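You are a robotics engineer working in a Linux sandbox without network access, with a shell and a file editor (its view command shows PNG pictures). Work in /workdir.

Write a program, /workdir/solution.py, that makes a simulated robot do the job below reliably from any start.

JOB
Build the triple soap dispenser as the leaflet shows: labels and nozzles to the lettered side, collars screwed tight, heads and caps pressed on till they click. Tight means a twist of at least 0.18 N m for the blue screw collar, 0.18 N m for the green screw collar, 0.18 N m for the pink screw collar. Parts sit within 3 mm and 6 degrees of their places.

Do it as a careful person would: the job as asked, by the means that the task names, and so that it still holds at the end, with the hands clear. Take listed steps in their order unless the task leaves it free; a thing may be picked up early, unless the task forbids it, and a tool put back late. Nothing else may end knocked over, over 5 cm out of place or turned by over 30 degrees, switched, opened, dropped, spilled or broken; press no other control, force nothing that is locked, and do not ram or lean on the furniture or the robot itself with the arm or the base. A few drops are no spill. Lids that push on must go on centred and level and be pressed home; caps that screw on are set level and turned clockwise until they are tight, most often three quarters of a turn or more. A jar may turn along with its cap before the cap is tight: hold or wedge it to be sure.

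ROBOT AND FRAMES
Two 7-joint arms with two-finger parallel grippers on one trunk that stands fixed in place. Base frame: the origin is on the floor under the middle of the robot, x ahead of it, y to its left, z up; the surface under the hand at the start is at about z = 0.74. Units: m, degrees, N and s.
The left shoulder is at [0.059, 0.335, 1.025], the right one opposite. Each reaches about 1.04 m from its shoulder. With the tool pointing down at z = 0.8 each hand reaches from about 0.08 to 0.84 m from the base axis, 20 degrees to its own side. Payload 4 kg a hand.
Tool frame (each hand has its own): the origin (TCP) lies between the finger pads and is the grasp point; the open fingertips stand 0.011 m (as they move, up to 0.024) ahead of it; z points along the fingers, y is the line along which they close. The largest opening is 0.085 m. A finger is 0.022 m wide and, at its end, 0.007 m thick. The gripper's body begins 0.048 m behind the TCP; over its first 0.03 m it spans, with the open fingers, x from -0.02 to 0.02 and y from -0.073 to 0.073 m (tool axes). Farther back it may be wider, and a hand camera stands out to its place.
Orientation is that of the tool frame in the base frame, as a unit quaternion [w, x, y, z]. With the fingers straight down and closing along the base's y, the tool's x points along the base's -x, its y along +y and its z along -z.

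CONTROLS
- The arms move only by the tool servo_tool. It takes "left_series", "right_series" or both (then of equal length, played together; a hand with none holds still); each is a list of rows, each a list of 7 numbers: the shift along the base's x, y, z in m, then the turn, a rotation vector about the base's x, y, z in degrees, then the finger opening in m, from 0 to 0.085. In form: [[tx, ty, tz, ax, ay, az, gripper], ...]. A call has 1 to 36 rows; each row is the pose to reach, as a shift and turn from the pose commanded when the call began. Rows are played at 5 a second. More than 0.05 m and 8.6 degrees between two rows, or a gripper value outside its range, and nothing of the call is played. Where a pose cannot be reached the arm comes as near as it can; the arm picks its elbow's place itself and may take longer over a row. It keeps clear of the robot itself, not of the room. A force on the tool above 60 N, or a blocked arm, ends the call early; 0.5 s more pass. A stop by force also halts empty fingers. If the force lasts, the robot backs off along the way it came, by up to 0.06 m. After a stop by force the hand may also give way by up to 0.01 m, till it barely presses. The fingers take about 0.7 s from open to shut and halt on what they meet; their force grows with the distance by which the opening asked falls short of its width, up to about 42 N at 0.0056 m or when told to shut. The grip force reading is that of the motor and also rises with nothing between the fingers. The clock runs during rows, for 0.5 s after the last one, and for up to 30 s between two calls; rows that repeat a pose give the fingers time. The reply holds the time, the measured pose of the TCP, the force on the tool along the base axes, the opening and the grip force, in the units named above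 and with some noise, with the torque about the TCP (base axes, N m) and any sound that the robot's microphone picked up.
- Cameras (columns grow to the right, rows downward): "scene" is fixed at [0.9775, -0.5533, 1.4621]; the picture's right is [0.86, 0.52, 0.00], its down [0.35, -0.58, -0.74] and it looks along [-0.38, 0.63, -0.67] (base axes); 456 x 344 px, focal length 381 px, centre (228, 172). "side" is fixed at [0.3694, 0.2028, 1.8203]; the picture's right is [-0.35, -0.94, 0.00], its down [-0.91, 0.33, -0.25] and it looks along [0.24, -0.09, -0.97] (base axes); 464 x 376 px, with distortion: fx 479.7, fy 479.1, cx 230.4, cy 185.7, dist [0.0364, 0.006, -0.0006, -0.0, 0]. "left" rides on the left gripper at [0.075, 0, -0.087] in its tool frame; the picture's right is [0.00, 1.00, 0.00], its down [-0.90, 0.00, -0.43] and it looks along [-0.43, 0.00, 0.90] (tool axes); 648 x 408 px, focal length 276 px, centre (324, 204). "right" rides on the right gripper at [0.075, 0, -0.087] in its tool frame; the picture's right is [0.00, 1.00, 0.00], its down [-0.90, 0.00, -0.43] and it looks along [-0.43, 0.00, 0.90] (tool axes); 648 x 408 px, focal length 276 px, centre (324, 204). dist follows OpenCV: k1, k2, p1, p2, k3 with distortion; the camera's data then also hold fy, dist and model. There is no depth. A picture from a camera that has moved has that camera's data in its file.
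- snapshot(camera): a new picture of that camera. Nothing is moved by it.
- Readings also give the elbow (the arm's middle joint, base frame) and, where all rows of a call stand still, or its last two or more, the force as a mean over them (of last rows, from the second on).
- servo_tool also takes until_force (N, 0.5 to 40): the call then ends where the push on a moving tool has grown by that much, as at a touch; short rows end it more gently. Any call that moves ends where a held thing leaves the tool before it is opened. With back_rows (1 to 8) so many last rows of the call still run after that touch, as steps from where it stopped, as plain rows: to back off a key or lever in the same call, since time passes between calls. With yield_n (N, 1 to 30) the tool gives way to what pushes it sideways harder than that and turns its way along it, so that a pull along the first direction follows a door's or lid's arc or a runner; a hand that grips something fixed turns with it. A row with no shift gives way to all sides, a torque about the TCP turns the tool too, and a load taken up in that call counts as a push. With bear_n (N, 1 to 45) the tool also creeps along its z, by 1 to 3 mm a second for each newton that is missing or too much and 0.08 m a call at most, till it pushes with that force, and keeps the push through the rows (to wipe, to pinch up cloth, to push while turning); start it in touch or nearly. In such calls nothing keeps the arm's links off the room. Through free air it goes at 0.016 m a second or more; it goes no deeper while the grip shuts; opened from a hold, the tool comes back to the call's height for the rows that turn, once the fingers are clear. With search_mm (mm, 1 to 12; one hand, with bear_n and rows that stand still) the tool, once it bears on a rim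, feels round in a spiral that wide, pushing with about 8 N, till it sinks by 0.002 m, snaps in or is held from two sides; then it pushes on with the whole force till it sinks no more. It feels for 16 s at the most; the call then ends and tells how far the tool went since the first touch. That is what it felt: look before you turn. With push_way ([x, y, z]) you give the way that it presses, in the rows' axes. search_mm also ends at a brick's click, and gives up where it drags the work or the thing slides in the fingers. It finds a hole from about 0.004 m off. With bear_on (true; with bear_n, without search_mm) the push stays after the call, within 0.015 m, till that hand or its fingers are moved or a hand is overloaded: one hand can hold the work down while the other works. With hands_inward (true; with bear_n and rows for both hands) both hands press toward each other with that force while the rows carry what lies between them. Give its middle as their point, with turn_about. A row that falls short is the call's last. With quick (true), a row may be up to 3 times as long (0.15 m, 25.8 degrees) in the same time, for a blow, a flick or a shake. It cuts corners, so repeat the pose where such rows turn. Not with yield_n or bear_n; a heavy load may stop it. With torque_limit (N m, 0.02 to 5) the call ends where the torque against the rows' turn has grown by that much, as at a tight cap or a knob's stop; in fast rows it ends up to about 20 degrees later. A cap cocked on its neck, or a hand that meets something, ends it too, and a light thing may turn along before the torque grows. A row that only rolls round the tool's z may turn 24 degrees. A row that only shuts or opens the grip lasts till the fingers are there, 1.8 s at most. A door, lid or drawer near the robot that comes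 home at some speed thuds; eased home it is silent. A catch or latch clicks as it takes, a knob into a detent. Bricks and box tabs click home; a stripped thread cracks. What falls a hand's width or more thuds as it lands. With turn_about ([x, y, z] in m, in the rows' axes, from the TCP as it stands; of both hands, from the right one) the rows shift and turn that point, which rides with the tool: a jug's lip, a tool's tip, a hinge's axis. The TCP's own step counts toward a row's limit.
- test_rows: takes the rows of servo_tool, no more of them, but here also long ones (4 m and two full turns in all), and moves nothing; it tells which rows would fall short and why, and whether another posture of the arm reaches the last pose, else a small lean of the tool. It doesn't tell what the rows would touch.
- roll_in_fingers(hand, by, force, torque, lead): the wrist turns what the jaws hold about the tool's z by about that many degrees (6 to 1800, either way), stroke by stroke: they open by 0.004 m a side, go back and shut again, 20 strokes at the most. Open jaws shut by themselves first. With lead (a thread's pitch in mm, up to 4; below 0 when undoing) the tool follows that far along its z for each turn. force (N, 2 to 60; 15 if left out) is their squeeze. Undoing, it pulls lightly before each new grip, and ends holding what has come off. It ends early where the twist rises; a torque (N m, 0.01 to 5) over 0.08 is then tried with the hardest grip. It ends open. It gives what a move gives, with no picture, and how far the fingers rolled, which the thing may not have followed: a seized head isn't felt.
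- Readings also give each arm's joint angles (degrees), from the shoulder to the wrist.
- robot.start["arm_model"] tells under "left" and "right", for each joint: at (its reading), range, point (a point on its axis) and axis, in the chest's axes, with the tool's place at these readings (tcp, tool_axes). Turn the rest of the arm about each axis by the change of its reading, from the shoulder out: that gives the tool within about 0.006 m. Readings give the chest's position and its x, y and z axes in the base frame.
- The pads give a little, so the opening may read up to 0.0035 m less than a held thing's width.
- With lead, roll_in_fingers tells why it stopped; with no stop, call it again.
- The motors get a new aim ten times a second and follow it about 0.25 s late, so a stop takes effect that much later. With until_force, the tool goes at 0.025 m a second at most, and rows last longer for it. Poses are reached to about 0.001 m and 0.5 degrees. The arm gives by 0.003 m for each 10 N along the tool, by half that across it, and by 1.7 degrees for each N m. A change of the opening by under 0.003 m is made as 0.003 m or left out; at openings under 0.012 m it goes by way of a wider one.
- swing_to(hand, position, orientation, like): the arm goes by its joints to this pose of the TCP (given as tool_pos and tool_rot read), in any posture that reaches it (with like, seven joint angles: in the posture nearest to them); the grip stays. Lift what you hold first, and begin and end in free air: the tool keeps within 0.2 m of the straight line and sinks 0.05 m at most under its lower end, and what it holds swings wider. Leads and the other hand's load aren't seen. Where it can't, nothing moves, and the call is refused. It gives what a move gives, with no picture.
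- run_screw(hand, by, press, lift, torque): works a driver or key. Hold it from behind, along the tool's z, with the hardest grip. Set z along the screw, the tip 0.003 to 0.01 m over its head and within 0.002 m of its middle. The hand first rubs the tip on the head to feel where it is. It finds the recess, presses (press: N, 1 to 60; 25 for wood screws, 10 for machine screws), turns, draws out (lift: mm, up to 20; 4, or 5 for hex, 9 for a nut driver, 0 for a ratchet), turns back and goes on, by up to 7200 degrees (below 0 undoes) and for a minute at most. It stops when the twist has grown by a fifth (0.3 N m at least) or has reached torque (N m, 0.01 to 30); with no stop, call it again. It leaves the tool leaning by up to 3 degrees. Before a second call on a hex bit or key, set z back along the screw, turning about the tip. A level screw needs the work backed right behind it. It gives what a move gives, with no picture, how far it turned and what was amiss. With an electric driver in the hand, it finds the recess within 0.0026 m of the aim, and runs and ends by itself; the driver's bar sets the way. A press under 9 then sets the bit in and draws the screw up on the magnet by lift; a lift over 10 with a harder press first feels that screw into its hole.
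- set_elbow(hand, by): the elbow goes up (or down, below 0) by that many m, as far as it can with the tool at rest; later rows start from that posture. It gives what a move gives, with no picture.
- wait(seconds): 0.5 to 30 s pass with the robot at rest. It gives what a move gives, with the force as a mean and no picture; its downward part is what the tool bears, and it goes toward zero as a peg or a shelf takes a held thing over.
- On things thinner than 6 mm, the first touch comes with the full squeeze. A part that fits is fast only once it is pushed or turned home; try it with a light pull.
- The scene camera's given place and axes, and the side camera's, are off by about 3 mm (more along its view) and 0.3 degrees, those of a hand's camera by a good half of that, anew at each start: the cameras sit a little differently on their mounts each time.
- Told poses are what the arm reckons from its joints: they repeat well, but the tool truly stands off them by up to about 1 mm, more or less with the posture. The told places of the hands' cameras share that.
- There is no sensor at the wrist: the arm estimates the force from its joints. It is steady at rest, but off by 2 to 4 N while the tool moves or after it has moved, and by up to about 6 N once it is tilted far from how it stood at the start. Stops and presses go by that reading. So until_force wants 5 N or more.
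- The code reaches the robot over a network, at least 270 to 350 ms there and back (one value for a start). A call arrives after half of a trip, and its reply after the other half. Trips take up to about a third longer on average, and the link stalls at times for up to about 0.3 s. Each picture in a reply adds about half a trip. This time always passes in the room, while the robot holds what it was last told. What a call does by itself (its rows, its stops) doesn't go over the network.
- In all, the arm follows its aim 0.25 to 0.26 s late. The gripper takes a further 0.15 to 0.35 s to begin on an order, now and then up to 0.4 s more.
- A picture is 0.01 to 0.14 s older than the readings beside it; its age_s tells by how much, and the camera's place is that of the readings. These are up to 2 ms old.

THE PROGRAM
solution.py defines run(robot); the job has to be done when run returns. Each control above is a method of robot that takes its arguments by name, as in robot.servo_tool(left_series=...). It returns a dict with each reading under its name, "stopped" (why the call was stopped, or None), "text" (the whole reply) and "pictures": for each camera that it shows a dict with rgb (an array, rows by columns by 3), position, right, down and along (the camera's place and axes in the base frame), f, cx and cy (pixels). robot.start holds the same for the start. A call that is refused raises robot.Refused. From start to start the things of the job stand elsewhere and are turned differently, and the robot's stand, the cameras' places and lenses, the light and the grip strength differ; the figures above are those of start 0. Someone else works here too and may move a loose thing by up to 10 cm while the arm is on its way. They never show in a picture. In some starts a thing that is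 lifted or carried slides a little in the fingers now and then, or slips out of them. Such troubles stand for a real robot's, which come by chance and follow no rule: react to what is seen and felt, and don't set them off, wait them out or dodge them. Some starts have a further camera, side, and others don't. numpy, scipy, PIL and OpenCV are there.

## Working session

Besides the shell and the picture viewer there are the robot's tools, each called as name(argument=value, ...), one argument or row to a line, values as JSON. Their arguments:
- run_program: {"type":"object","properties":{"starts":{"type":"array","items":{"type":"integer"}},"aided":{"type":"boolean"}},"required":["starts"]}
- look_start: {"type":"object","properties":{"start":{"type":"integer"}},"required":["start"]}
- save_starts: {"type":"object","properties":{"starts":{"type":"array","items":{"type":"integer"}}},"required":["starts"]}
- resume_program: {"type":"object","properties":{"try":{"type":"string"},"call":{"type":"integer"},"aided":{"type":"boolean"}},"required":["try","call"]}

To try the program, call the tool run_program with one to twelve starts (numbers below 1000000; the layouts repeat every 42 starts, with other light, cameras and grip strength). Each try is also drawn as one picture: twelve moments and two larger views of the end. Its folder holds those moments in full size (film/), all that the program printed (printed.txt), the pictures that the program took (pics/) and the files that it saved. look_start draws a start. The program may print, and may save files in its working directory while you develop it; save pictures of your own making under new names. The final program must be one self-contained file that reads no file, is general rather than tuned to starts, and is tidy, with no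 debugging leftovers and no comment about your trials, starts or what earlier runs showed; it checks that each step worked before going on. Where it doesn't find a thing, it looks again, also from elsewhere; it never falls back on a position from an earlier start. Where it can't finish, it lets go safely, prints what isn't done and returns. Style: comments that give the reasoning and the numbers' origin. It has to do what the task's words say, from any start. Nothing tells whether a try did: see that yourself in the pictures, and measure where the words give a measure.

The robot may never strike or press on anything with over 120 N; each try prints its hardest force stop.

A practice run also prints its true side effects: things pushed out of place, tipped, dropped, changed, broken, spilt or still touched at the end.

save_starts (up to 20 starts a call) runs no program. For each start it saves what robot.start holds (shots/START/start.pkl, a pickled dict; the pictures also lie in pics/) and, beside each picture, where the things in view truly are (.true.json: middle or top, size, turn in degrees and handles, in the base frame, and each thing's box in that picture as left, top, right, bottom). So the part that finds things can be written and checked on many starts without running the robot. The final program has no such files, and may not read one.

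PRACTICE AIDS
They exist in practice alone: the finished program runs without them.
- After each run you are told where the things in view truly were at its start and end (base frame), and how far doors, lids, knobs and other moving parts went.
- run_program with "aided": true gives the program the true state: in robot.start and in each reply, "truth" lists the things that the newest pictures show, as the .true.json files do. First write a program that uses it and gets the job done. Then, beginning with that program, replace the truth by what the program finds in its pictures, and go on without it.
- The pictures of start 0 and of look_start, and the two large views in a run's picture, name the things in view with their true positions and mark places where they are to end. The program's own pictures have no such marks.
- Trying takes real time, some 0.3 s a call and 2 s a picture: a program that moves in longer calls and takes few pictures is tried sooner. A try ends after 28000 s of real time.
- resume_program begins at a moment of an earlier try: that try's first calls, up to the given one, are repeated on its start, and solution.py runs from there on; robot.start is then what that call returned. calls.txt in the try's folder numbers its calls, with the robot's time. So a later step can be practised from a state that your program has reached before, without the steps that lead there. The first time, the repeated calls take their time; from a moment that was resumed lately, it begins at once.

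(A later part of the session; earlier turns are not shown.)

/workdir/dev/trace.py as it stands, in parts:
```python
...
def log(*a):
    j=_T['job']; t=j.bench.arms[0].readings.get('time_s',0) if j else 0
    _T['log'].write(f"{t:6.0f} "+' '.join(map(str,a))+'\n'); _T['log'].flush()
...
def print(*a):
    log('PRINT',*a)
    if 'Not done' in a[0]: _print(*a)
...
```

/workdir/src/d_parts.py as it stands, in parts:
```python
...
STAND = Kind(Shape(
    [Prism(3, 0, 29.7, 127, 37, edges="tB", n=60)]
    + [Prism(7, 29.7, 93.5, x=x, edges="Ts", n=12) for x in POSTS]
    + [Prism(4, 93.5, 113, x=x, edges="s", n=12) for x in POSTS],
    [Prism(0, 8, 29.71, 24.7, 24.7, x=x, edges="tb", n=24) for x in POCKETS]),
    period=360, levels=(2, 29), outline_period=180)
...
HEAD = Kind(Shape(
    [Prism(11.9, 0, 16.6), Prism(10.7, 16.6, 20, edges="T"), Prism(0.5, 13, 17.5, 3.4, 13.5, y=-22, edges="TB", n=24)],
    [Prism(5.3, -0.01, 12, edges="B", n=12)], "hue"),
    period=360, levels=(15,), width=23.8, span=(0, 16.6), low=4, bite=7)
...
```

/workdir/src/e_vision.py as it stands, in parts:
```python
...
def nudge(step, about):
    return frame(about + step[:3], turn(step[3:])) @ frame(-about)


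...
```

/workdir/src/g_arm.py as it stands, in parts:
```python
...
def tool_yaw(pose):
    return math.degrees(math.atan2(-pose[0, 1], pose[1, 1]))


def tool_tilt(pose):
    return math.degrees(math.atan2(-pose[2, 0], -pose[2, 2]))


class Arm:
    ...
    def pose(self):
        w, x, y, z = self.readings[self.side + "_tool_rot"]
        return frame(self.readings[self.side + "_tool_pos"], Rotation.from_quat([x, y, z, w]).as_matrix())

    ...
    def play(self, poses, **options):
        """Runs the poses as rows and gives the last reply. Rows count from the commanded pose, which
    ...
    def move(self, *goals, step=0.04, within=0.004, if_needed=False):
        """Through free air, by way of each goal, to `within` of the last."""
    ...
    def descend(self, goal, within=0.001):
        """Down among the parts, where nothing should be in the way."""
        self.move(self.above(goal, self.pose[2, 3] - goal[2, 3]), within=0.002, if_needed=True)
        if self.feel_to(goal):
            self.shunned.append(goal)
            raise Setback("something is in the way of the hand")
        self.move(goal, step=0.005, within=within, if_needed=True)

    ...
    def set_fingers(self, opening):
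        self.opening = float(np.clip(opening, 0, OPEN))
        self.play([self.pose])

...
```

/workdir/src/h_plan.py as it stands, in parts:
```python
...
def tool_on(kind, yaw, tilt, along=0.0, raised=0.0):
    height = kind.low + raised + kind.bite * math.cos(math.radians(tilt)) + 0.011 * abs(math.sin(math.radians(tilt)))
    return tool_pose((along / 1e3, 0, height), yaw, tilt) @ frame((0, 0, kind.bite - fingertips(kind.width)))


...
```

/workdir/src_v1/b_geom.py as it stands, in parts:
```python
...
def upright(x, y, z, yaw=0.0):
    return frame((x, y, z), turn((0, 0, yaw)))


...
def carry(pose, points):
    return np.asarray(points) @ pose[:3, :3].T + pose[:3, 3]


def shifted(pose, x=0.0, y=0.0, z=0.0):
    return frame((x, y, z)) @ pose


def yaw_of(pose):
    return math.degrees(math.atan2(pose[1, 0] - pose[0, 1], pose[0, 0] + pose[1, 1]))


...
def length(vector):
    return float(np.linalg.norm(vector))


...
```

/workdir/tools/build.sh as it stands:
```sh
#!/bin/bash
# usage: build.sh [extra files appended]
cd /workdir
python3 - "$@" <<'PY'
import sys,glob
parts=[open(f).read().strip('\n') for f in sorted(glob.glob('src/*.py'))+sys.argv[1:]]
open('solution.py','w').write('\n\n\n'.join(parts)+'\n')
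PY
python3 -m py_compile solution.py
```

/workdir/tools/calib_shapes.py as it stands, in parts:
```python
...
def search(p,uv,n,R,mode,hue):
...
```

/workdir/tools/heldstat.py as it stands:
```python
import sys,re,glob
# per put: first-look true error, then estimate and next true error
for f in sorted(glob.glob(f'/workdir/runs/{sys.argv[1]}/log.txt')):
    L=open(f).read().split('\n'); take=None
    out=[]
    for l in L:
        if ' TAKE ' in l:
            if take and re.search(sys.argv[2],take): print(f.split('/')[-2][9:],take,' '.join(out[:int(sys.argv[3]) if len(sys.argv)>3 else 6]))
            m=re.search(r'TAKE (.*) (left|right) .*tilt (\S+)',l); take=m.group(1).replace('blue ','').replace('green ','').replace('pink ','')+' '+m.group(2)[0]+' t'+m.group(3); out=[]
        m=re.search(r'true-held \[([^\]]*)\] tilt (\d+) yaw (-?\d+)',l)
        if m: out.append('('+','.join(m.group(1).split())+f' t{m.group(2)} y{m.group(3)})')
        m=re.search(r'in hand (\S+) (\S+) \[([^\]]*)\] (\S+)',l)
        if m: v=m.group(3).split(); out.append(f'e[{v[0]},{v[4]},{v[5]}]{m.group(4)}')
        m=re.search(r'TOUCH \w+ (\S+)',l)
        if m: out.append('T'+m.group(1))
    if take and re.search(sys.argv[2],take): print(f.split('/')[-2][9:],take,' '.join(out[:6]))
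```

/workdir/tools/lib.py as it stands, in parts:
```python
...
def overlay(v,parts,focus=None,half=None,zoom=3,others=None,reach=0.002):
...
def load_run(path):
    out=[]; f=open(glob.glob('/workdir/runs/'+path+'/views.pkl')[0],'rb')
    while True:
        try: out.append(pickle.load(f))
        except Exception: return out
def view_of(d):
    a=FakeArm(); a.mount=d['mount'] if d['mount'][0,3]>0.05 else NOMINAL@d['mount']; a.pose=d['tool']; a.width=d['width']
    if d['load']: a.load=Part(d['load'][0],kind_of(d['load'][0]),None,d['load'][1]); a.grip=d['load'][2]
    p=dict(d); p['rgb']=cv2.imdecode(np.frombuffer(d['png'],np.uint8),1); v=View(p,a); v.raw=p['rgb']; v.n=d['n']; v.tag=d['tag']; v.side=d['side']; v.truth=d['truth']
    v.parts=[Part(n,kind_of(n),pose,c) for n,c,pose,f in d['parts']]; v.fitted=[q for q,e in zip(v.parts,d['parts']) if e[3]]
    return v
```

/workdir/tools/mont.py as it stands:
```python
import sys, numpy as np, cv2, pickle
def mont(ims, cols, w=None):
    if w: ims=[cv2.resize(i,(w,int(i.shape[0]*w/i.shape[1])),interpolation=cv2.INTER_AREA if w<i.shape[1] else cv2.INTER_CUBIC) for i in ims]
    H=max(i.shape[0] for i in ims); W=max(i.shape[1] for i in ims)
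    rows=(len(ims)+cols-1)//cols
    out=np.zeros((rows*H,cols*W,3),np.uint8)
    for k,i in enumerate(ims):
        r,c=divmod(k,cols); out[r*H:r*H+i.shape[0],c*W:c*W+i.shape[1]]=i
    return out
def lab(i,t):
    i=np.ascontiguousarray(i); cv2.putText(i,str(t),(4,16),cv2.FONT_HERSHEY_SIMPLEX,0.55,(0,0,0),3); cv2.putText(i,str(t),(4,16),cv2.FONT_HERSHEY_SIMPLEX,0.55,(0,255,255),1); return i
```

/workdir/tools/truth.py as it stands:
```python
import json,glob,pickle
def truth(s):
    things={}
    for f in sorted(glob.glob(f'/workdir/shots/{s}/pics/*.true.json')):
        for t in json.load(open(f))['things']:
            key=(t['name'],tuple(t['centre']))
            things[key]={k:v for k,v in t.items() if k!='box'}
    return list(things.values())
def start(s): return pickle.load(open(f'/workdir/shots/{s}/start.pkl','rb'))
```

```bash
cd /workdir && ls runs/024_start65/ && awk '$2+0>=430 && $2+0<=490' runs/024_start65/calls.txt | cut -c1-220 | head -30; head -5 runs/024_start65/calls.txt | cut -c1-200; sed -n '/ 587 TAKE/,/TAKE insert/p' runs/024_start65/log.txt | cut -c1-150 | grep -v travel | tail -22
```

```text
calls.txt
film
film.png
log.txt
pics
printed.txt
solution.py
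views.pkl
221 430.2 s wait
222 430.5 s snapshot
223 432.1 s servo_tool
224 433.3 s servo_tool
225 434.5 s servo_tool
226 436.7 s servo_tool
227 439.2 s servo_tool
228 441.6 s servo_tool
229 443.6 s servo_tool
230 445.2 s servo_tool
231 446.4 s servo_tool
232 447.8 s wait
233 448.1 s snapshot
234 449.6 s servo_tool
235 451.9 s servo_tool
236 453.9 s servo_tool
237 456.3 s servo_tool
238 458.7 s servo_tool
239 461.2 s servo_tool
240 463.6 s servo_tool
241 465.5 s wait
242 467.3 s wait
243 469.0 s servo_tool
244 470.4 s servo_tool
245 471.8 s wait
246 472.1 s snapshot
247 473.6 s servo_tool
248 475.9 s servo_tool
249 478.0 s servo_tool
250 480.4 s servo_tool
1 4.3 s servo_tool
2 7.0 s servo_tool
3 8.3 s wait
4 8.7 s snapshot
5 11.7 s servo_tool
   614 build [-0.5  0.1  0.1] 0.77 73 [0.16 0.1  0.13]
   618 # 65 right put true-held [ 0.7  0.2 -0.6] tilt 1 yaw 0
   618 in hand 20.3 0.0 [-0.2 -0.1 -0.  -0.  -0.1  0. ] 0.63 25
   618 build [ 0. -0. -0.] 0.79 142 [0.11 0.06 0.09]
   622 aim [-0.1 -0.4] [ 0.3 -0.2  0.4]
   624 TOUCH True 5.6 [-0.5 -0.2] [0.6, -1.7, -0.1]
   626 # 66 right put true-held [ 0.2 -0.1  0.1] tilt 0 yaw 0
   626 in hand 20.3 0.0 [-0.2 -0.1 -0.  -0.  -0.2  0. ] 0.57 25
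   626 build [-0.  0.  0.] 0.81 211 [0.09 0.05 0.08]
   631 aim [0.2 0.1] [0.3 0.3 0.4]
   632 TOUCH True 6.4 [-0.2  0.2] [1.3, -3.0, 1.4]
   635 # 67 right put true-held [ 1.   0.4 -0.1] tilt 0 yaw 0
   635 in hand 20.3 0.0 [-0.2 -0.2 -0.  -0.  -0.2  0. ] 0.52 25
   635 build [-0. -0.  0.] 0.83 207 [0.09 0.05 0.08]
   640 aim [-0.6 -0.4] [ 0.  -0.5  0. ]
   642 TOUCH True -0.0 [-0.1 -0.1] [0.8, -3.0, 2.1]
   646   reply servo_tool ['bear_n', 'push_way'] ['heard: snap']
   652 # 68 right check_fitted 
   652 build [ 0.5 -0.5 -0.6] 0.73 122 [0.16 0.09 0.11]
   652 refit cap [-0.2 -0.3  0. ] 0.78 49
   652 FITTED cap [-0.2 -0.3] -0.0 True
   652 TAKE insert left cost 4.7 tilt 0 0 lean 0 0 roll 69 63
```

```bash
cd /workdir && export OMP_NUM_THREADS=1 && cat > tools/showat.py <<'EOF'
exec(open('/workdir/tools/lib.py').read())
# showat.py half kindname run:n ... : crop around the fitted part of this kind nearest the tool
ims=[]; half=int(sys.argv[1]); cache={}
for a in sys.argv[3:]:
    run,n=a.split(':'); D=cache.setdefault(run,None) or load_run(run); cache[run]=D; v=view_of(D[int(n)])
    q=min((p for p in v.parts if sys.argv[2] in p.name),key=lambda p:length(p.pose[:2,3]-v.tool[:2,3]))
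    foc=carry(q.pose,(0,0,q.kind.shape.height-0.01)) if q.kind is not STAND else v.tool[:3,3]-(0,0,0.03)
    ims.append(overlay(v,(v.held+v.fitted)*int(os.environ.get('O',1)),foc,half,600/2/half,others=v.parts,reach=0.002))
cv2.imwrite('/workdir/view/held.png',np.vstack([np.hstack((ims+[0*ims[0]]*3)[k:k+3]) for k in range(0,len(ims),3)]))
EOF
python3 tools/showat.py 60 insert 024_start72:98 024_start72:99 024_start72:101
```

```text
(no output)
```

View /workdir/view/held.png

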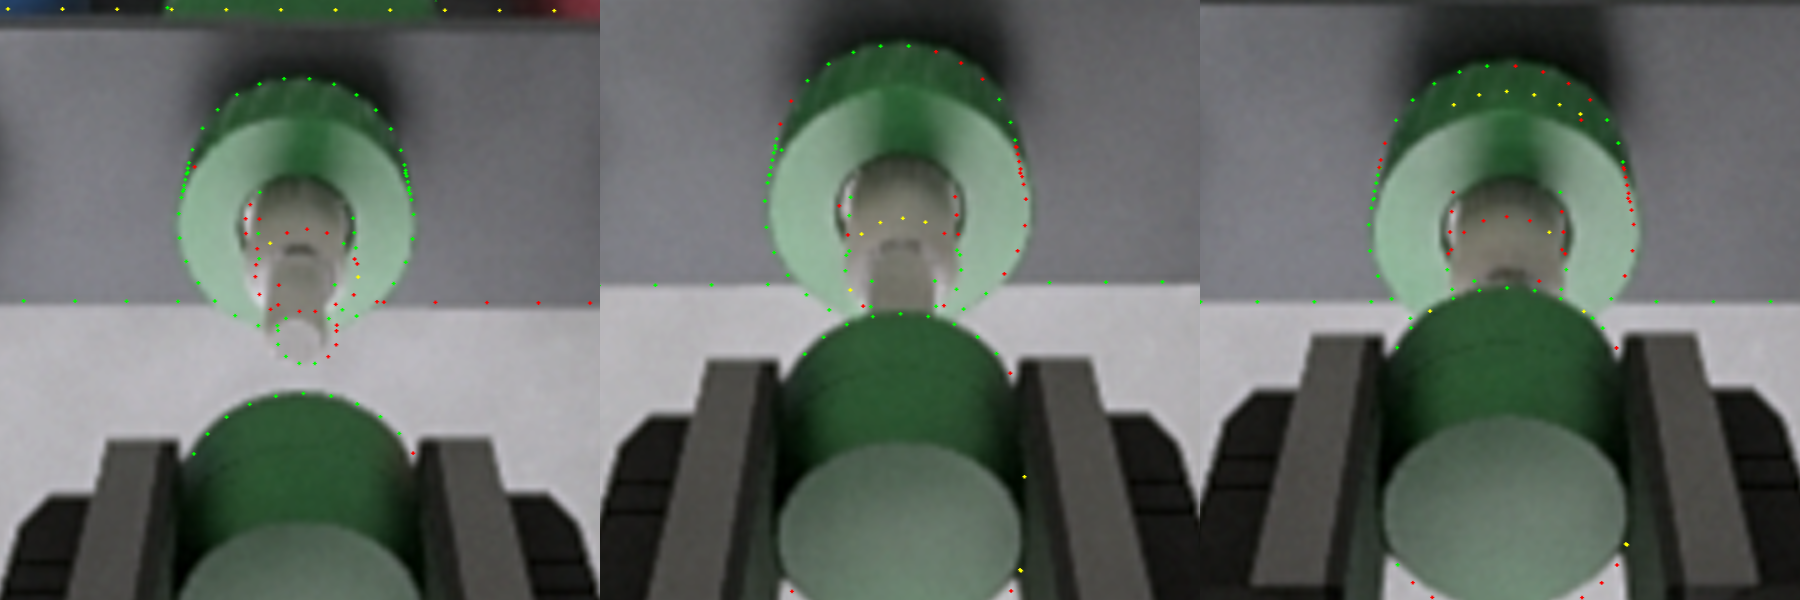

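```bash
cd /workdir && export OMP_NUM_THREADS=1 && sed -n '/ 330 TAKE/,/TAKE insert/p' runs/024_start72/log.txt | cut -c1-120 | grep -E 'put|build|TOUCH|aim|FITTED' | head -42; python3 tools/showat.py 60 stand 024_start72:39 024_start72:40 024_start72:46 024_start65:64 024_start65:65 024_start65:67
```

```text
   359 # 43 left put true-held [ 0.8 -0.1 -0.7] tilt 0 yaw 0
   359 build [ 0.5 -0.6  0.2] 0.51 127 [0.08 0.08 0.1 ]
   363 # 44 left put true-held [ 0.9 -0.5  0. ] tilt 0 yaw 0
   363 build [-0.  -0.2 -0. ] 0.53 247 [0.05 0.07 0.07]
   368 aim [0.1 0.1] [-0.1 -0.4  0.1]
   369 TOUCH True 5.7 [-0.7  0.4] [-3.5, 1.8, 0.7]
   372 # 45 left put true-held [ 0.2  0.3 -0.8] tilt 0 yaw 0
   372 build [-0.  0.  0.] 0.52 368 [0.04 0.05 0.05]
   374 aim [-0.1  0. ] [-0.  -0.  -0.1]
   376 TOUCH True 5.7 [-1.   0.6] [-0.9, 1.7, 1.4]
   379 # 46 left put true-held [ 0.8 -0.7 -0.8] tilt 0 yaw 0
   379 build [ 0.  -0.1  0. ] 0.51 361 [0.04 0.05 0.05]
   383 aim [-0.5 -0.1] [-0.  -0.  -0.1]
   385 TOUCH True 5.8 [0.  0.2] [-1.2, 3.0, 1.2]
   388 # 47 left put true-held [ 0.3 -0.6 -0.4] tilt 0 yaw 0
   388 build [ 0. -0.  0.] 0.5 360 [0.04 0.05 0.05]
   392 aim [-0.3  0.3] [-0.  -0.  -0.2]
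   394 TOUCH True 7.6 [-0.5  0.2] [-1.3, 2.0, 0.0]
   397 # 48 left put true-held [ 0.7  0.3 -0.6] tilt 0 yaw 0
   397 build [ 0.1 -0.1  0. ] 0.51 358 [0.04 0.05 0.05]
   402 aim [-0.1  0.3] [-0.  -0.   0.3]
   403 TOUCH True 7.6 [0.3 0.4] [-1.9, 2.2, 0.1]
   406 # 49 left put true-held [ 0.6 -0.3 -0.3] tilt 1 yaw 0
   406 build [-0.1 -0.1 -0. ] 0.51 356 [0.04 0.06 0.06]
   411 aim [0.5 0.2] [-0. -0.  0.]
   412 TOUCH True 7.6 [ 0.7 -0. ] [-1.3, 4.1, 0.9]
   415 # 50 left put true-held [ 1.2 -0.1 -0.3] tilt 0 yaw 0
   415 build [-0.1  0.  -0. ] 0.5 359 [0.04 0.06 0.05]
   420 aim [0.8 0.1] [-0.  -0.   0.5]
   422 TOUCH True -0.6 [0.2 1.3] [-2.0, 2.6, 0.4]
   433 build [-0.   0.2 -0.1] 0.54 170 [0.1  0.09 0.08]
   433 FITTED cap [-1.   0.1] 0.0 True
   457 # 54 left put true-held [0.1 0.7 0.4] tilt 0 yaw 0
   457 build [-0.3 -0.3  0.2] 0.91 75 [0.15 0.24 0.21]
   461 # 55 left put true-held [ 0.7  0.7 -0.2] tilt 0 yaw 0
   461 build [-0.5 -0.   0.2] 0.89 144 [0.14 0.24 0.2 ]
   466 aim [0.5 0.5] [ 0.   0.2 -0.3]
   468 TOUCH True 6.0 [-0.2  0.2] [-0.6, 1.9, -0.7]
   470 # 56 left put true-held [ 0.3 -0.1  0.3] tilt 0 yaw 0
   470 build [-0.2 -0.1  0.1] 0.88 215 [0.12 0.21 0.17]
   475 aim [ 0.7 -0.7] [-0.   0.1 -0.3]
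   477 TOUCH True 0.1 [-0.4  0.1] [-2.0, 2.6, 0.9]
```

View /workdir/view/held.png

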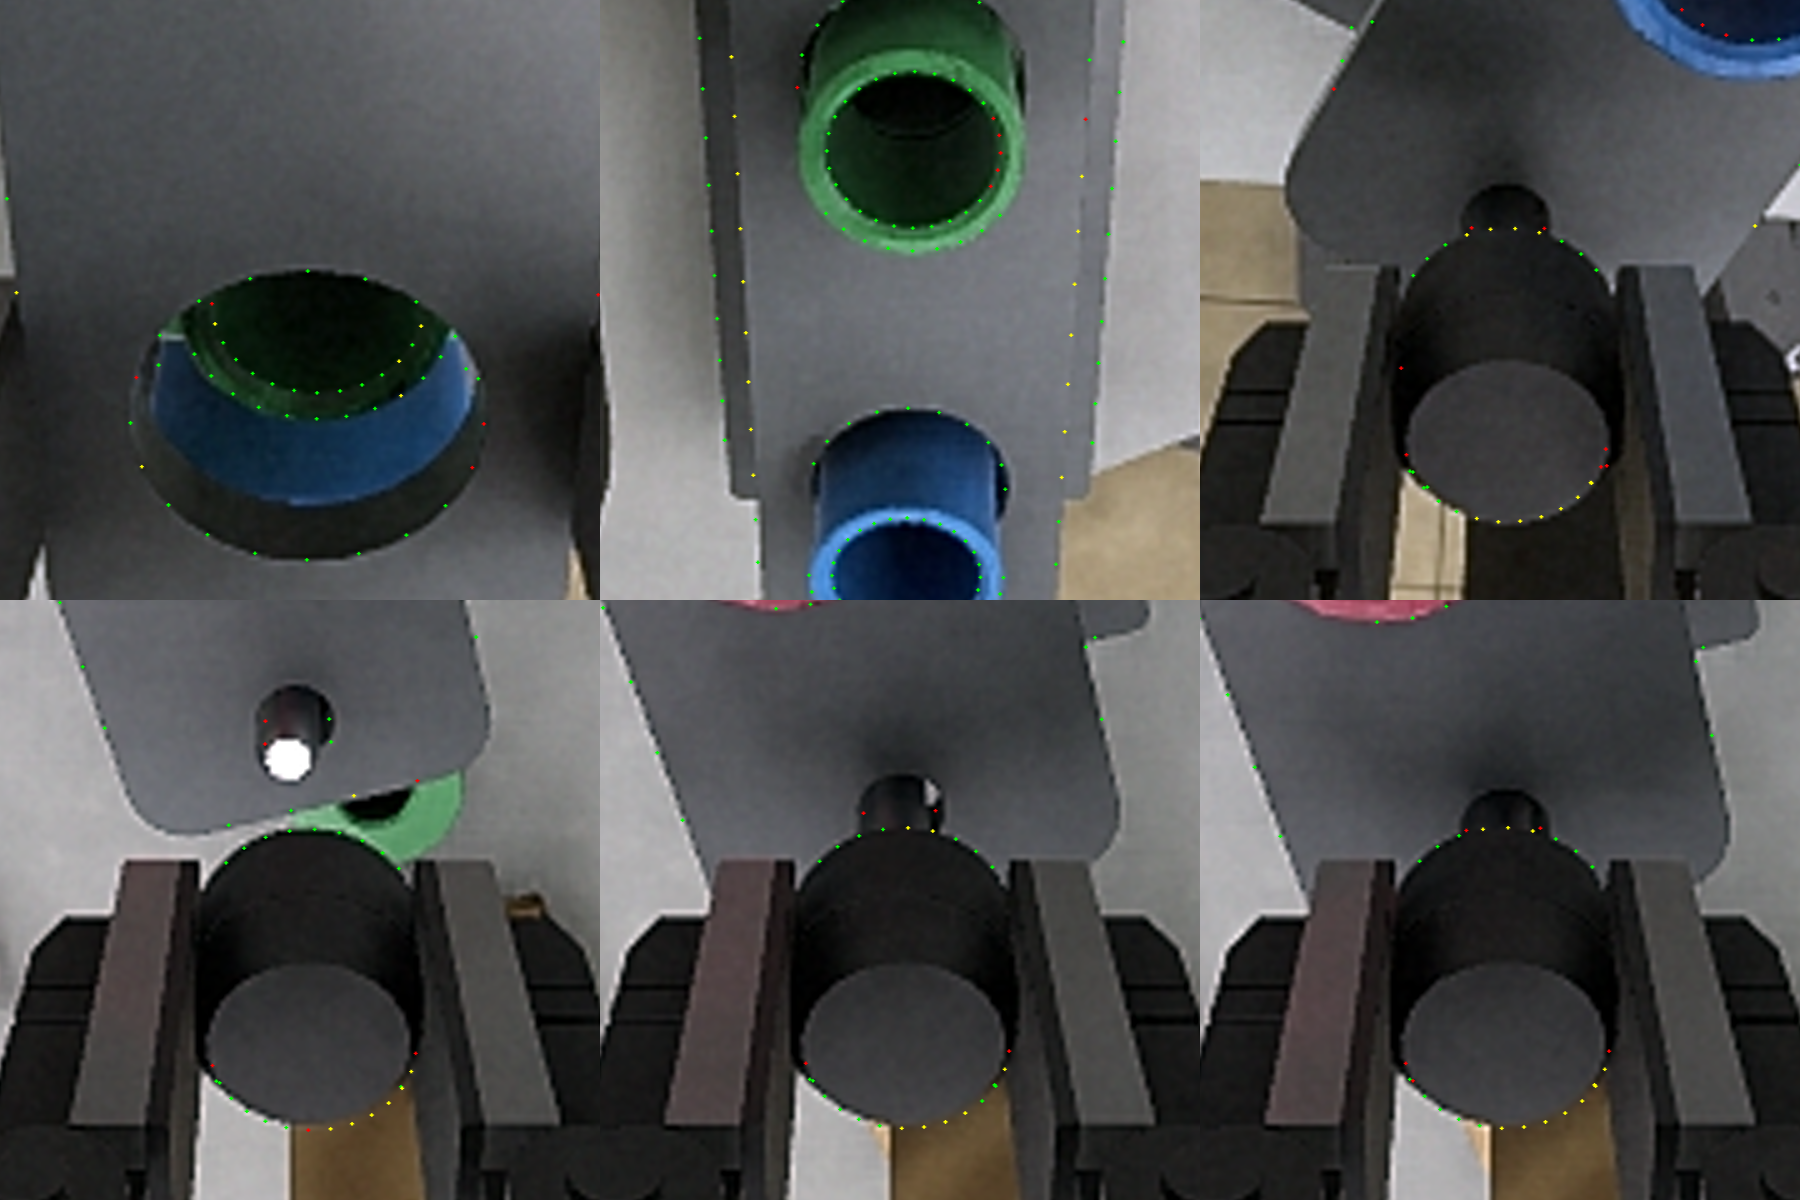

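```bash
cd /workdir && cat > tools/heldbias.py <<'EOF'
import sys,re,glob,collections,numpy as np
S=collections.defaultdict(list)
for f in sorted(glob.glob(f'/workdir/runs/{sys.argv[1]}/log.txt')):
    k=0
    for l in open(f):
        if ' TAKE ' in l: m=re.search(r'TAKE (.*) (left|right) .*tilt (\S+)',l); kind=m.group(1).split()[-1]; k=0
        m=re.search(r'true-held \[([^\]]*)\] tilt (\d+) yaw (-?\d+)',l)
        if m:
            v=[float(x) for x in m.group(1).split()]
            if k<2 and abs(v[2])<1.5: S[kind,k].append(v+[int(m.group(2))])
            k+=1
for k in sorted(S): a=np.array(S[k]); print(k,len(a),'mean',np.round(a.mean(0),2),'sd',np.round(a.std(0),2))
EOF
python3 tools/heldbias.py '024_start*'; python3 tools/heldstat.py '024_start*' 'collar|insert|yoke' 7 | sed 's/ y0)/)/g' | cut -c1-150 | awk 'NR%2'
```

```text
('bottle', 0) 22 mean [ 0.04  0.01 -0.21  0.23] sd [0.71 0.61 0.35 0.42]
('bottle', 1) 23 mean [ 0.23 -0.   -0.31  0.26] sd [0.71 0.64 0.47 0.44]
('cap', 0) 13 mean [ 0.26 -0.08 -0.07  0.23] sd [0.62 0.54 0.42 0.42]
('cap', 1) 13 mean [ 0.38 -0.15 -0.01  0.38] sd [0.69 0.47 0.32 0.49]
('collar', 0) 21 mean [ 0.18  0.   -0.36  0.  ] sd [0.51 0.31 0.41 0.  ]
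('collar', 1) 20 mean [ 0.32  0.07 -0.13  1.25] sd [0.59 0.53 0.33 0.77]
('head', 0) 22 mean [0.48 0.14 0.01 0.05] sd [0.57 0.4  0.39 0.21]
('head', 1) 20 mean [0.36 0.13 0.02 0.3 ] sd [0.78 0.54 0.39 0.46]
('insert', 0) 21 mean [ 0.01 -0.1   0.16  0.05] sd [0.52 0.35 0.41 0.21]
('insert', 1) 18 mean [-0.13 -0.01 -0.13  0.33] sd [0.62 0.43 0.37 0.58]
('yoke', 0) 7 mean [0.1  0.23 0.29 0.  ] sd [0.67 0.62 0.16 0.  ]
('yoke', 1) 6 mean [0.17 0.22 0.33 0.  ] sd [0.58 0.63 0.27 0.  ]
112 yoke l t0 (0.4,0.5,0.1 t0) e[0.4,0.1,-0.1]0.74 (0.9,0.6,0. t0) e[0.3,-0.,-0.1]0.69 (1.,0.1,-0.4 t0) e[0.4,0.1,-0.1]0.81 T0.3
112 insert r t0 (-0.6,0.4,-0.2 t0) e[0.3,0.4,-0.]0.73 (0.1,-0.2,0.2 t0) e[0.3,0.1,0.]0.67 T0.5
112 collar r t0 (0.5,-0.3,-0.7 t0) e[-0.3,-1.7,0.]0.93 (-0.4,-0.3,-0. t2) e[-0.2,-1.3,0.]0.96 T0.2
112 collar l t0 (0.4,0.3,-0. t0) e[-0.,-1.5,-0.]0.95 (0.5,0.7,-0.5 t2) e[-0.,-1.6,-0.]0.95 T0.5
113 insert r t0 (-0.3,-0.1,0.1 t0) e[-0.1,-0.3,-0.]0.56 (0.4,0.2,0.4 t0) e[-0.3,-0.3,-0.]0.64 T0.5
113 insert r t-20 (0.1,-0.,-0.3 t1) e[0.3,0.3,-0.]0.62 (0.8,0.3,-0.2 t0) e[0.3,0.3,0.]0.67 T0.2
113 collar r t-10 (-0.7,0.1,-0.3 t0) e[0.1,-1.5,0.]0.82 (-0.2,0.5,-0.5 t2) e[0.1,-1.5,-0.]0.82 T3.7 (-1.2,-0.2,-0.4 t11) e[1.4,-0.1,0.]0.53
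49 yoke l t0 (-1.3,-0.6,0.3 t0 y-0) e[0.,-0.,0.]0.77 (-0.9,-1.1,-0. t0 y-0) e[-0.3,-0.1,0.1]0.82 (-1.1,-1.,0.8 t0) e[-0.2,0.,0.]0.84 T0.5
49 insert r t-10 (0.5,-0.4,-0.1 t0) e[1.,0.2,0.]0.64 (2.,-0.7,-2.7 t0) e[1.,0.2,0.]0.65 T-2.9
49 collar r t0 (0.2,0.,-0.2 t0) e[0.1,-1.5,-0.]0.86 (0.6,-0.3,-0.1 t1) e[0.1,-1.4,-0.]0.9 T0.3
49 collar r t-10 (1.1,0.4,0.7 t0) e[-0.1,-1.5,-0.]0.78 (1.2,-0.9,0.2 t2) e[-0.2,-1.4,0.]0.76 T0.3
56 insert l t-30 (0.4,-0.4,0.7 t0) e[-0.1,-1.,0.]0.71 (5.4,-0.1,-7.6 t1) e[-0.,-1.1,0.]0.7 T-8.3
56 insert l t-38 (1.1,-0.8,0.8 t0) e[-0.5,0.6,0.]0.59 (2.3,-1.,-2.2 t0) e[-0.6,0.7,0.]0.58 T-2.8
56 collar l t-20 (0.9,-0.3,0. t0) e[0.2,-1.3,-0.]0.61 (1.1,-0.5,-0.1 t1) e[0.1,-1.1,0.]0.71 T-0.0
56 collar l t-10 (0.7,-0.2,-0.3 t0) e[0.3,-0.5,0.]0.67 (1.3,-0.4,0.3 t1) e[0.3,-0.9,0.]0.72 T-0.0
59 insert r t0 (-0.1,-0.6,-0.2 t0) e[0.2,0.8,-0.]0.64 (-0.8,0.3,-0.3 t1) e[0.6,0.2,0.]0.64 T0.5
59 insert r t-10 (-0.2,-0.3,0.3 t0) e[-0.5,-0.3,-0.]0.65 (-0.9,-0.3,0. t1) e[-0.6,-0.1,0.]0.65 T0.4
59 collar r t10 (-0.3,0.3,-0.7 t0) e[-0.1,-1.8,-0.]0.77 (-0.7,0.3,0.4 t2) e[-0.1,-1.8,-0.]0.84 T0.4
65 yoke l t0 (-0.3,0.9,0.1 t0) e[-0.1,0.1,-0.1]0.83 (-0.,0.8,0.3 t0) e[0.1,-0.1,-0.2]0.7 (0.1,0.6,0.3 t0 y-0) e[-0.1,0.1,-0.1]0.84 T0.6
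65 insert r t0 (-0.3,0.2,-0.4 t0) e[-0.,-0.3,-0.]0.71 (0.2,-0.,-0.4 t0) e[0.1,-0.3,-0.]0.77 T0.2
65 collar l t0 (-0.,-0.5,0.1 t0) e[0.3,-1.1,0.]0.69 (0.5,0.1,0.2 t1) e[0.2,-1.3,0.]0.7 T-0.1
65 collar r t0 (-0.3,-0.4,-0.4 t0) e[0.1,-2.,0.]0.87 (0.3,-0.1,-0.2 t2) e[0.1,-2.,0.]0.86 T0.4
72 yoke l t0 (0.5,0.8,0.4 t0 y-1) e[0.3,-0.,-0.4]0.78 (0.7,0.3,0.6 t0 y-0) e[0.1,0.1,-0.2]0.75 (-0.2,0.3,0.3 t0) e[0.2,-0.1,-0.4]0.78 T0.8
72 insert r t-10 (-0.6,-0.2,0.3 t0) e[-0.8,-0.5,0.]0.61 (-0.9,0.3,-0.4 t0) e[0.1,0.3,-0.]0.63 T0.3
72 collar l t-10 (-0.2,0.4,-0.7 t0) e[0.4,-0.7,-0.]0.65 (0.6,0.1,0. t1) e[0.4,-0.8,-0.]0.54 T0.1
72 collar l t0 (0.1,-0.4,0.1 t0) e[0.7,-1.7,-0.]0.96 (0.5,-0.3,-0.2 t1) e[0.6,-1.7,-0.]0.95 T0.4
```

```bash
cd /workdir && sed -n '/1299 TAKE/,/1400 TAKE/p' runs/024_start113/log.txt | cut -c1-330 | grep -v -E ' travel |\[.stops so far: 1.\]$' | tail -22; grep -h -B1 -E 'TAKE|END' runs/024_*/log.txt | grep stroke | awk '{print $3,$4,$5,$6,$7,$8}' | tr '\n' ';'
```

```text
  1342 in hand 24.0 0.1 [-0.1 -0.5 -0.1  0.1  0.2  0.1] 0.67 31
  1342 build [ 0. -0. -0.] 0.73 961 [0.03 0.03 0.03]
  1342 refit insert [ 0.4 -0.1 -0. ] 0.44 72
  1348 aim [0.2 0.3] [ 0.   0.  -0.1]
  1350 TOUCH True 0.8 [ 0.2 -0.8] [-2.0, 1.4, -0.8]
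  1362 # 113 left check_fitted 
  1362 build [ 0.1 -0.1  0. ] 0.72 503 [0.04 0.04 0.04]
  1362 refit green head [-0.4 -0.3 -4.6] 0.89 69
  1362 FITTED green head [-0.4 -0.3] -4.6 False
  1379   reply servo_tool ['bear_n', 'push_way'] ['stops so far: 1', 'stopped in row 8 (left hand): the arm was blocked; the commanded pose is now the measured one']
  1379 PRINT Setback: the green head has not clicked
  1386 # 114 left check_fitted 
  1386 build [-0.4  0.2 -0. ] 0.68 478 [0.04 0.04 0.04]
  1386 refit green head [-0.3  0.  -4.5] 0.63 69
  1386 FITTED green head [-0.7 -0.3] -9.1 False
  1393   reply servo_tool ['until_force'] ['stops so far: 1', "stopped in row 5 (left hand): the force on the tool changed by as much as was asked; the commanded pose now lies on the row's line, as far along as th"]
  1396   reply servo_tool ['bear_n', 'push_way'] ['heard: snap', 'stops so far: 1']
  1400 # 115 left check_fitted 
  1400 build [ 0.4 -0.2 -0.1] 0.72 489 [0.04 0.04 0.04]
  1400 refit green head [-0.2  0.2  4. ] 0.94 70
  1400 FITTED green head [-1.  -0.1] -5.2 True
  1400 TAKE pink head right cost 6.1 tilt -30 -30 lean 0 0 roll 73 237
731 True 2 0.68 0.13 -0.2;721 True 5 0.65 0.16 0.4;721 True 2 0.65 0.28 1.3;731 True 2 0.31 -0.1 1.0;687 True 3 0.82 0.14 0.2;708 True 3 0.64 0.12 0.1;732 True 8 0.71 -0.15 0.5;733 True 3 0.66 -0.07 0.6;681 True 8 0.57 -0.15 1.0;679 True 2 0.54 -0.04 0.1;727 False 1 0.49 0.16 -0.6;733 True 5 0.52 -0.09 0.5;733 True 3 0.54 -0.03 -0.2;733 True 2 0.63 0.15 0.6;732 True 5 0.65 0.05 0.3;733 True 3 0.57 -0.03 0.1;733 True 2 0.52 -0.02 0.3;718 True 6 0.48 -0.17 0.7;724 True 3 0.57 0.15 0.7;725 True 8 0.67 0.15 0.8;735 True 2 0.68 0.22 0.7;
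```

```bash
cd /workdir && grep -n -A3 -B3 ' 1349\.\| 1350\.' runs/024_start113/calls.txt | head -12; cat > dev/press1.py <<'EOF'
import numpy as np
def run(robot):
    s='right'; st=robot.start
    p0=np.array(st[s+'_tool_pos'])
    def show(tag,r):
        print(tag,np.round((np.array(r[s+'_tool_pos'])-p0)*1e3,1),r[s+'_wrist_force'],r[s+'_torque'],r['stopped'],'SNAP'*('snap' in r['text']))
    print(st[s+'_tool_rot'],st[s+'_joint angles']); show('0',st)
    z=[0,0,0,0,0,0,0.0]
    for f in (16,26):
        r=robot.servo_tool(right_series=[z]*8,bear_n=f,push_way=[0,0,-1]); show(f,r)
        show('w',robot.wait(seconds=0.5))
    for k in range(5):
        F=np.array(r[s+'_wrist_force']); d=F[:2]*0.00015
        r=robot.servo_tool(right_series=[[*(d*min(1,(i+1)/3)),0,0,0,0,0.0] for i in range(8)],bear_n=26,push_way=[0,0,-1]); show(np.round(d*1e3,1),r)
EOF
cp dev/press1.py solution.py
```

```text
676-676 1344.8 s servo_tool
677-677 1346.2 s servo_tool
678-678 1347.5 s servo_tool
679:679 1349.8 s servo_tool
680-680 1352.3 s servo_tool
681-681 1354.8 s servo_tool
682-682 1357.2 s servo_tool
```

resume_program(
  try="024_start65",
  call=226,
)

```text
start 65: the program ran to its end; ended at 457 s after 9 calls; force stops 0; side effects: ds yoke is still touched; ds lock1 is still touched; picture: runs/025_start65/film.png
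truly, at the start (base frame, m): dispenser stand middle [0.474, 0.097, 0.796], turned -93.0 degrees; blue dispenser bottle middle [0.515, 0.499, 0.796], turned 21.0 degrees; pump insert middle [0.461, -0.151, 0.812], turned -87.0 degrees; green dispenser bottle middle [0.612, 0.306, 0.796], turned 147.0 degrees; pump insert middle [0.463, -0.201, 0.812], turned -87.0 degrees; pink dispenser bottle middle [0.625, 0.102, 0.796], turned 84.0 degrees; pump insert middle [0.466, -0.251, 0.812], turned -87.0 degrees; yoke plate middle [0.427, 0.391, 0.758], turned -85.0 degrees; blue screw collar middle [0.297, -0.013, 0.749], turned 31.0 degrees; blue pump head middle [0.363, 0.0, 0.75], turned -106.0 degrees; green screw collar middle [0.468, -0.071, 0.749], turned 99.0 degrees; green pump head middle [0.289, -0.166, 0.75], turned -135.0 degrees; pink screw collar middle [0.354, -0.092, 0.749], turned 155.0 degrees; pink pump head middle [0.447, -0.356, 0.75], turned 174.0 degrees; lock cap middle [0.27, 0.112, 0.749], turned -21.0 degrees; lock cap middle [0.301, 0.328, 0.749], turned 30.0 degrees
truly, at the end (base frame, m): dispenser stand middle [0.474, 0.098, 0.796], turned -93.0 degrees; blue dispenser bottle middle [0.478, 0.166, 0.804], turned -93.0 degrees; pump insert middle [0.461, -0.151, 0.812], turned -87.0 degrees; green dispenser bottle middle [0.474, 0.097, 0.804], turned -93.0 degrees; pump insert middle [0.463, -0.201, 0.812], turned -87.0 degrees; pink dispenser bottle middle [0.471, 0.03, 0.804], turned -94.0 degrees; pump insert middle [0.466, -0.251, 0.812], turned -87.0 degrees; yoke plate middle [0.474, 0.097, 0.838], turned -93.0 degrees; blue screw collar middle [0.297, -0.013, 0.749], turned 31.0 degrees; blue pump head middle [0.363, 0.0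, 0.75], turned -106.0 degrees; green screw collar middle [0.468, -0.071, 0.749], turned 99.0 degrees; green pump head middle [0.289, -0.166, 0.75], turned -135.0 degrees; pink screw collar middle [0.354, -0.092, 0.749], turned 155.0 degrees; pink pump head middle [0.447, -0.356, 0.75], turned 174.0 degrees; lock cap middle [0.27, 0.112, 0.749], turned -21.0 degrees; lock cap middle [0.481, 0.211, 0.851], turned -1.0 degrees
[0.081, -0.359, 0.929, 0.032] [33.9, 62.3, -54.1, 55.7, 52.5, 72.1, 144.2]
0 [0. 0. 0.] [2.7, -2.7, 0.9] [0.29, 0.53, 0.25] stopped in row 7 (right hand): the force on the tool changed by as much as was asked; the commanded pose now lies on the row's line, as far along as the tool got 
16 [ 0.2  0.3 -0.3] [-0.5, -7.6, 15.3] [0.14, 0.62, 0.25] None 
w [ 0.2  0.3 -0.3] [-0.3, -7.5, 15.2] [0.15, 0.63, 0.26] None 
26 [ 0.7  0.8 -2. ] [-1.2, -8.4, 24.2] [0.22, 0.56, 0.29] None 
w [ 1.   1.2 -3.7] [-0.3, -6.9, 22.4] [0.24, 0.53, 0.29] None 
[-0.2 -1.3] [ 1.1  1.2 -3.8] [-0.6, -6.6, 26.3] [0.23, 0.56, 0.28] None 
[-0.1 -1. ] [ 1.1  1.1 -3.8] [0.2, -4.8, 25.9] [0.25, 0.52, 0.27] None 
[ 0.  -0.7] [ 1.1  1.1 -3.8] [0.3, -4.7, 25.9] [0.24, 0.51, 0.27] None 
[ 0.  -0.7] [ 0.9  0.7 -4.7] [1.2, -1.3, 24.0] [0.19, 0.49, 0.33] None SNAP
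[ 0.2 -0.2] [ 0.9  0.7 -4.7] [0.9, -1.7, 25.7] [0.12, 0.52, 0.34] None
```

```bash
cd /workdir && cat dev/phys_lib.py | head -50; awk '$2+0>=1392 && $2+0<=1403' runs/024_start113/calls.txt
```

```text
import pickle
class T:
    def __init__(s,robot):
        s.robot=robot; s.rd=dict(robot.start)
        if 'arm_model' not in robot.start: robot.start['arm_model']={'left':{'point':[0,[.06,.335,0]]},'right':{'point':[0,[.06,-.335,0]]}}; print('no arm model')
        s.arms=[Arm(robot,k,s.rd) for k in('left','right')]
        for a in s.arms: a.opening=min(OPEN,a.width)
        s.n=0
    def truth(s):
        th={}
        for c in('scene','side'):
            try: r=s.robot.snapshot(camera=c)
            except s.robot.Refused: continue
            for t in r['truth']: th[(t['name'],tuple(t['centre']))]=t
        return list(th.values())
    def snap(s,a,name):
        r=s.robot.snapshot(camera=a.side); p=dict(r['pictures'][a.side]); p.update(tool=a.pose,side=a.side,width=a.width,truth=r.get('truth'))
        pickle.dump(p,open(f'{name}.pkl','wb')); return r.get('truth')
    def rep(s,a,tag):
        r=s.rd; print(f"  {tag}: t={r['time_s']} p={r[a.side+'_tool_pos']} F={r[a.side+'_wrist_force']} M={r[a.side+'_torque']} w={a.width} g={r[a.side+'_grip_force']} {[l[:300] for l in r['text'].split(chr(10)) if not l.startswith(('left_','right_','chest','time','left joints','right joints'))]}")
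    def park(s,a):
        at=(.44,.50,1.05) if a.sign>0 else (.40,-.60,1.05)
        g=tool_pose(at,a.bearing(at)+a.sign*np.clip(a.roll(a.pose),60,260))
        if length(a.pose[:3,3]-g[:3,3])>.03: a.move(g)
    def pick(s,P,n,goal,tilts=(0,15,-15,30,-30,45,-45)):
        p=P[n]; others=np.concatenate([q.cloud for q in P.values() if q is not p]); cz=others[:,2].max()+.015
        pl=plans(s.arms,p,goal,others,cz,tilts)[0]; a=pl.arm
        print(n,a.side,'cost',round(pl.cost,1),'tilt',round(math.degrees(math.acos(min(1,-pl.hold[2,2])))),'roll',round(a.roll(p.pose@pl.hold)),round(a.roll(pl.goal@pl.hold)))
        for o in s.arms:
            if o is not a: s.park(o)
        g=p.pose@pl.hold; up=shifted(g,z=cz-p.pose[2,3]); a.opening=pl.opening
        a.move(up); s.snap(a,n+'_0')
        a.move(shifted(g,z=.03),within=.002); s.snap(a,n+'_1')
        a.move(g,step=.015); a.set_fingers(0); s.rep(a,'grip')
        grip=inverse(a.pose)@p.pose
        a.move(up,step=.03); s.snap(a,n+'_2')
        e=pl.goal@inverse(grip); a.move(shifted(e,z=cz-pl.goal[2,3])); s.snap(a,n+'_3')
        return a,e,pl,cz
    def fine(s,a,g):
        a.move(g,step=.01,within=.0005)
        print('   err',np.round((a.pose[:3,3]-g[:3,3])*1e3,1),np.round(turn_between(g,a.pose),2))
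    def touch(s,a,g,f=8,**o):
        st=a.play(a.path([g],.004),until_force=f,**o); return st
    def show(s,th,key):
        for t in th or []:
            if key in t['name']: print('   truth',t['name'],t['centre'],t['yaw'],t['tilt'],t['foot_top_z'],{k:v for k,v in t.items() if k not in('name','centre','yaw','tilt','foot_top_z','size','box')})
702 1393.3 s servo_tool
703 1395.8 s servo_tool
704 1397.3 s servo_tool
705 1398.6 s servo_tool
706 1400.0 s wait
707 1400.4 s snapshot
```

```bash
cd /workdir && export OMP_NUM_THREADS=1 && python3 - <<'EOF'
exec(open('/workdir/tools/lib.py').read())
D=load_run('024_start113'); d=D[116]
q=[p for p in d['parts'] if p[0]=='green head'][0]; print(q[2][:3,3],yaw_of(q[2])); print(np.round(D[115]['tool'],3), tool_yaw(D[115]['tool']),tool_tilt(D[115]['tool']))
st=start(29); print(st['arm_model']['left']['point'][1])
EOF
cat > dev/turn1.py <<'EOF'
def log(*a): pass
def run(robot):
    st=robot.start
    st.update(robot.wait(seconds=0.5)); st['arm_model']={'left':{'point':[0,[.06,.335,0]]}}; st['pictures']=robot.snapshot(camera='left')['pictures']
    a=Arm(robot,'left',dict(st))
    def show(tag):
        t=[t for t in robot.snapshot(camera='left')['truth'] if t['name'] in('green pump head','green screw collar','dispenser stand','green dispenser bottle')]
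        print(tag,a.width,a.readings['left_torque'][2],[(x['name'][-6:],x['yaw'],x['centre'][2]) for x in t])
    head=upright(HX,HY,0.892,HYAW)
    hold=tool_on(HEAD,tool_yaw(a.pose)-HYAW,tool_tilt(a.pose))
    a.opening=0.034; a.move(shifted(head@hold,z=0.03)); a.descend(head@hold); show('open')
    for ang in (6,6,-12):
        a.set_fingers(0); show('shut')
        p=a.pose
        a.play([nudge(np.array([0,0,0,0,0,ang*k/4]),head[:3,3])@p for k in (1,2,3,4,4)]); show(f'turned {ang}')
        a.set_fingers(0.034); show('open')
EOF
```

```text
[0.66932327 0.0020104  0.892     ] 38.817861758203875
[[-0.9    0.269  0.342  0.673]
 [ 0.249  0.963 -0.102  0.   ]
 [-0.356 -0.007 -0.934  0.968]
 [ 0.     0.     0.     1.   ]] -15.624558441216472 20.88155769963318
[0.0592, 0.3353, 0.0]
```

```bash
cd /workdir && sed -i '1i HX,HY,HYAW=0.6696,0.0028,38.8' dev/turn1.py && tools/build.sh dev/turn1.py
```

```text
(no output)
```

resume_program(
  try="024_start113",
  call=707,
  aided=true,
)

```text
start 113: the program ran to its end; ended at 1428 s after 23 calls; force stops 0; side effects: none; picture: runs/026_start113/film.png
truly, at the start (base frame, m): dispenser stand middle [0.668, 0.004, 0.796], turned 44.0 degrees; blue dispenser bottle middle [0.781, 0.213, 0.796], turned -177.0 degrees; pump insert middle [0.615, -0.294, 0.812], turned -114.0 degrees; green dispenser bottle middle [0.737, 0.425, 0.796], turned 169.0 degrees; pump insert middle [0.595, -0.34, 0.812], turned -114.0 degrees; pink dispenser bottle middle [0.481, 0.052, 0.796], turned 69.0 degrees; pump insert middle [0.575, -0.386, 0.812], turned -114.0 degrees; yoke plate middle [0.619, 0.302, 0.758], turned -78.0 degrees; blue screw collar middle [0.876, -0.291, 0.749], turned 87.0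 degrees; blue pump head middle [0.63, -0.525, 0.75], turned -110.0 degrees; green screw collar middle [0.71, -0.207, 0.749], turned 68.0 degrees; green pump head middle [0.474, -0.28, 0.75], turned 38.0 degrees; pink screw collar middle [0.614, -0.158, 0.749], turned 17.0 degrees; pink pump head middle [0.407, -0.454, 0.75], turned 120.0 degrees; lock cap middle [0.514, 0.219, 0.749], turned 161.0 degrees; lock cap middle [0.724, 0.162, 0.749], turned 63.0 degrees
truly, at the end (base frame, m): dispenser stand middle [0.669, 0.003, 0.796], turned 45.0 degrees; blue dispenser bottle middle [0.621, -0.044, 0.804], turned 44.0 degrees; pump insert middle [0.621, -0.045, 0.843], turned -91.0 degrees; green dispenser bottle middle [0.669, 0.003, 0.804], turned 43.0 degrees; pump insert middle [0.669, 0.004, 0.843], turned -57.0 degrees; pink dispenser bottle middle [0.717, 0.051, 0.804], turned 42.0 degrees; pump insert middle [0.718, 0.051, 0.843], turned -77.0 degrees; yoke plate middle [0.67, 0.003, 0.838], turned -135.0 degrees; blue screw collar middle [0.621, -0.044, 0.857], turned 106.0 degrees; blue pump head middle [0.629, -0.053, 0.902], turned 45.0 degrees; green screw collar middle [0.669, 0.003, 0.857], turned 53.0 degrees; green pump head middle [0.676, -0.006, 0.902], turned 38.0 degrees; pink screw collar middle [0.717, 0.051, 0.857], turned -12.0 degrees; pink pump head middle [0.407, -0.454, 0.75], turned 120.0 degrees; lock cap middle [0.75, 0.084, 0.851], turned 161.0 degrees; lock cap middle [0.588, -0.077, 0.851], turned 45.0 degrees
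open 0.0341 0.07 [(' stand', 44.0, 0.796), ('bottle', 44.0, 0.804), ('collar', 54.0, 0.857), ('p head', 39.0, 0.902)]
shut 0.024 -0.01 [(' stand', 44.0, 0.796), ('bottle', 47.0, 0.805), ('collar', 56.0, 0.857), ('p head', 41.0, 0.902)]
turned 6 0.0245 -0.7 [(' stand', 44.0, 0.796), ('bottle', 47.0, 0.805), ('collar', 57.0, 0.857), ('p head', 42.0, 0.902)]
open 0.0341 0.0 [(' stand', 44.0, 0.796), ('bottle', 46.0, 0.804), ('collar', 56.0, 0.857), ('p head', 41.0, 0.902)]
shut 0.0245 -0.77 [(' stand', 44.0, 0.796), ('bottle', 47.0, 0.805), ('collar', 57.0, 0.857), ('p head', 42.0, 0.902)]
turned 6 0.0235 -0.69 [(' stand', 45.0, 0.796), ('bottle', 47.0, 0.805), ('collar', 57.0, 0.857), ('p head', 42.0, 0.902)]
open 0.0343 -0.12 [(' stand', 45.0, 0.796), ('bottle', 46.0, 0.804), ('collar', 56.0, 0.857), ('p head', 41.0, 0.902)]
shut 0.0235 -0.55 [(' stand', 45.0, 0.796), ('bottle', 47.0, 0.805), ('collar', 57.0, 0.857), ('p head', 42.0, 0.902)]
turned -12 0.0235 0.28 [(' stand', 45.0, 0.796), ('bottle', 42.0, 0.805), ('collar', 52.0, 0.857), ('p head', 37.0, 0.902)]
open 0.0341 -0.13 [(' stand', 45.0, 0.796), ('bottle', 43.0, 0.804), ('collar', 53.0, 0.857), ('p head', 38.0, 0.902)]
```

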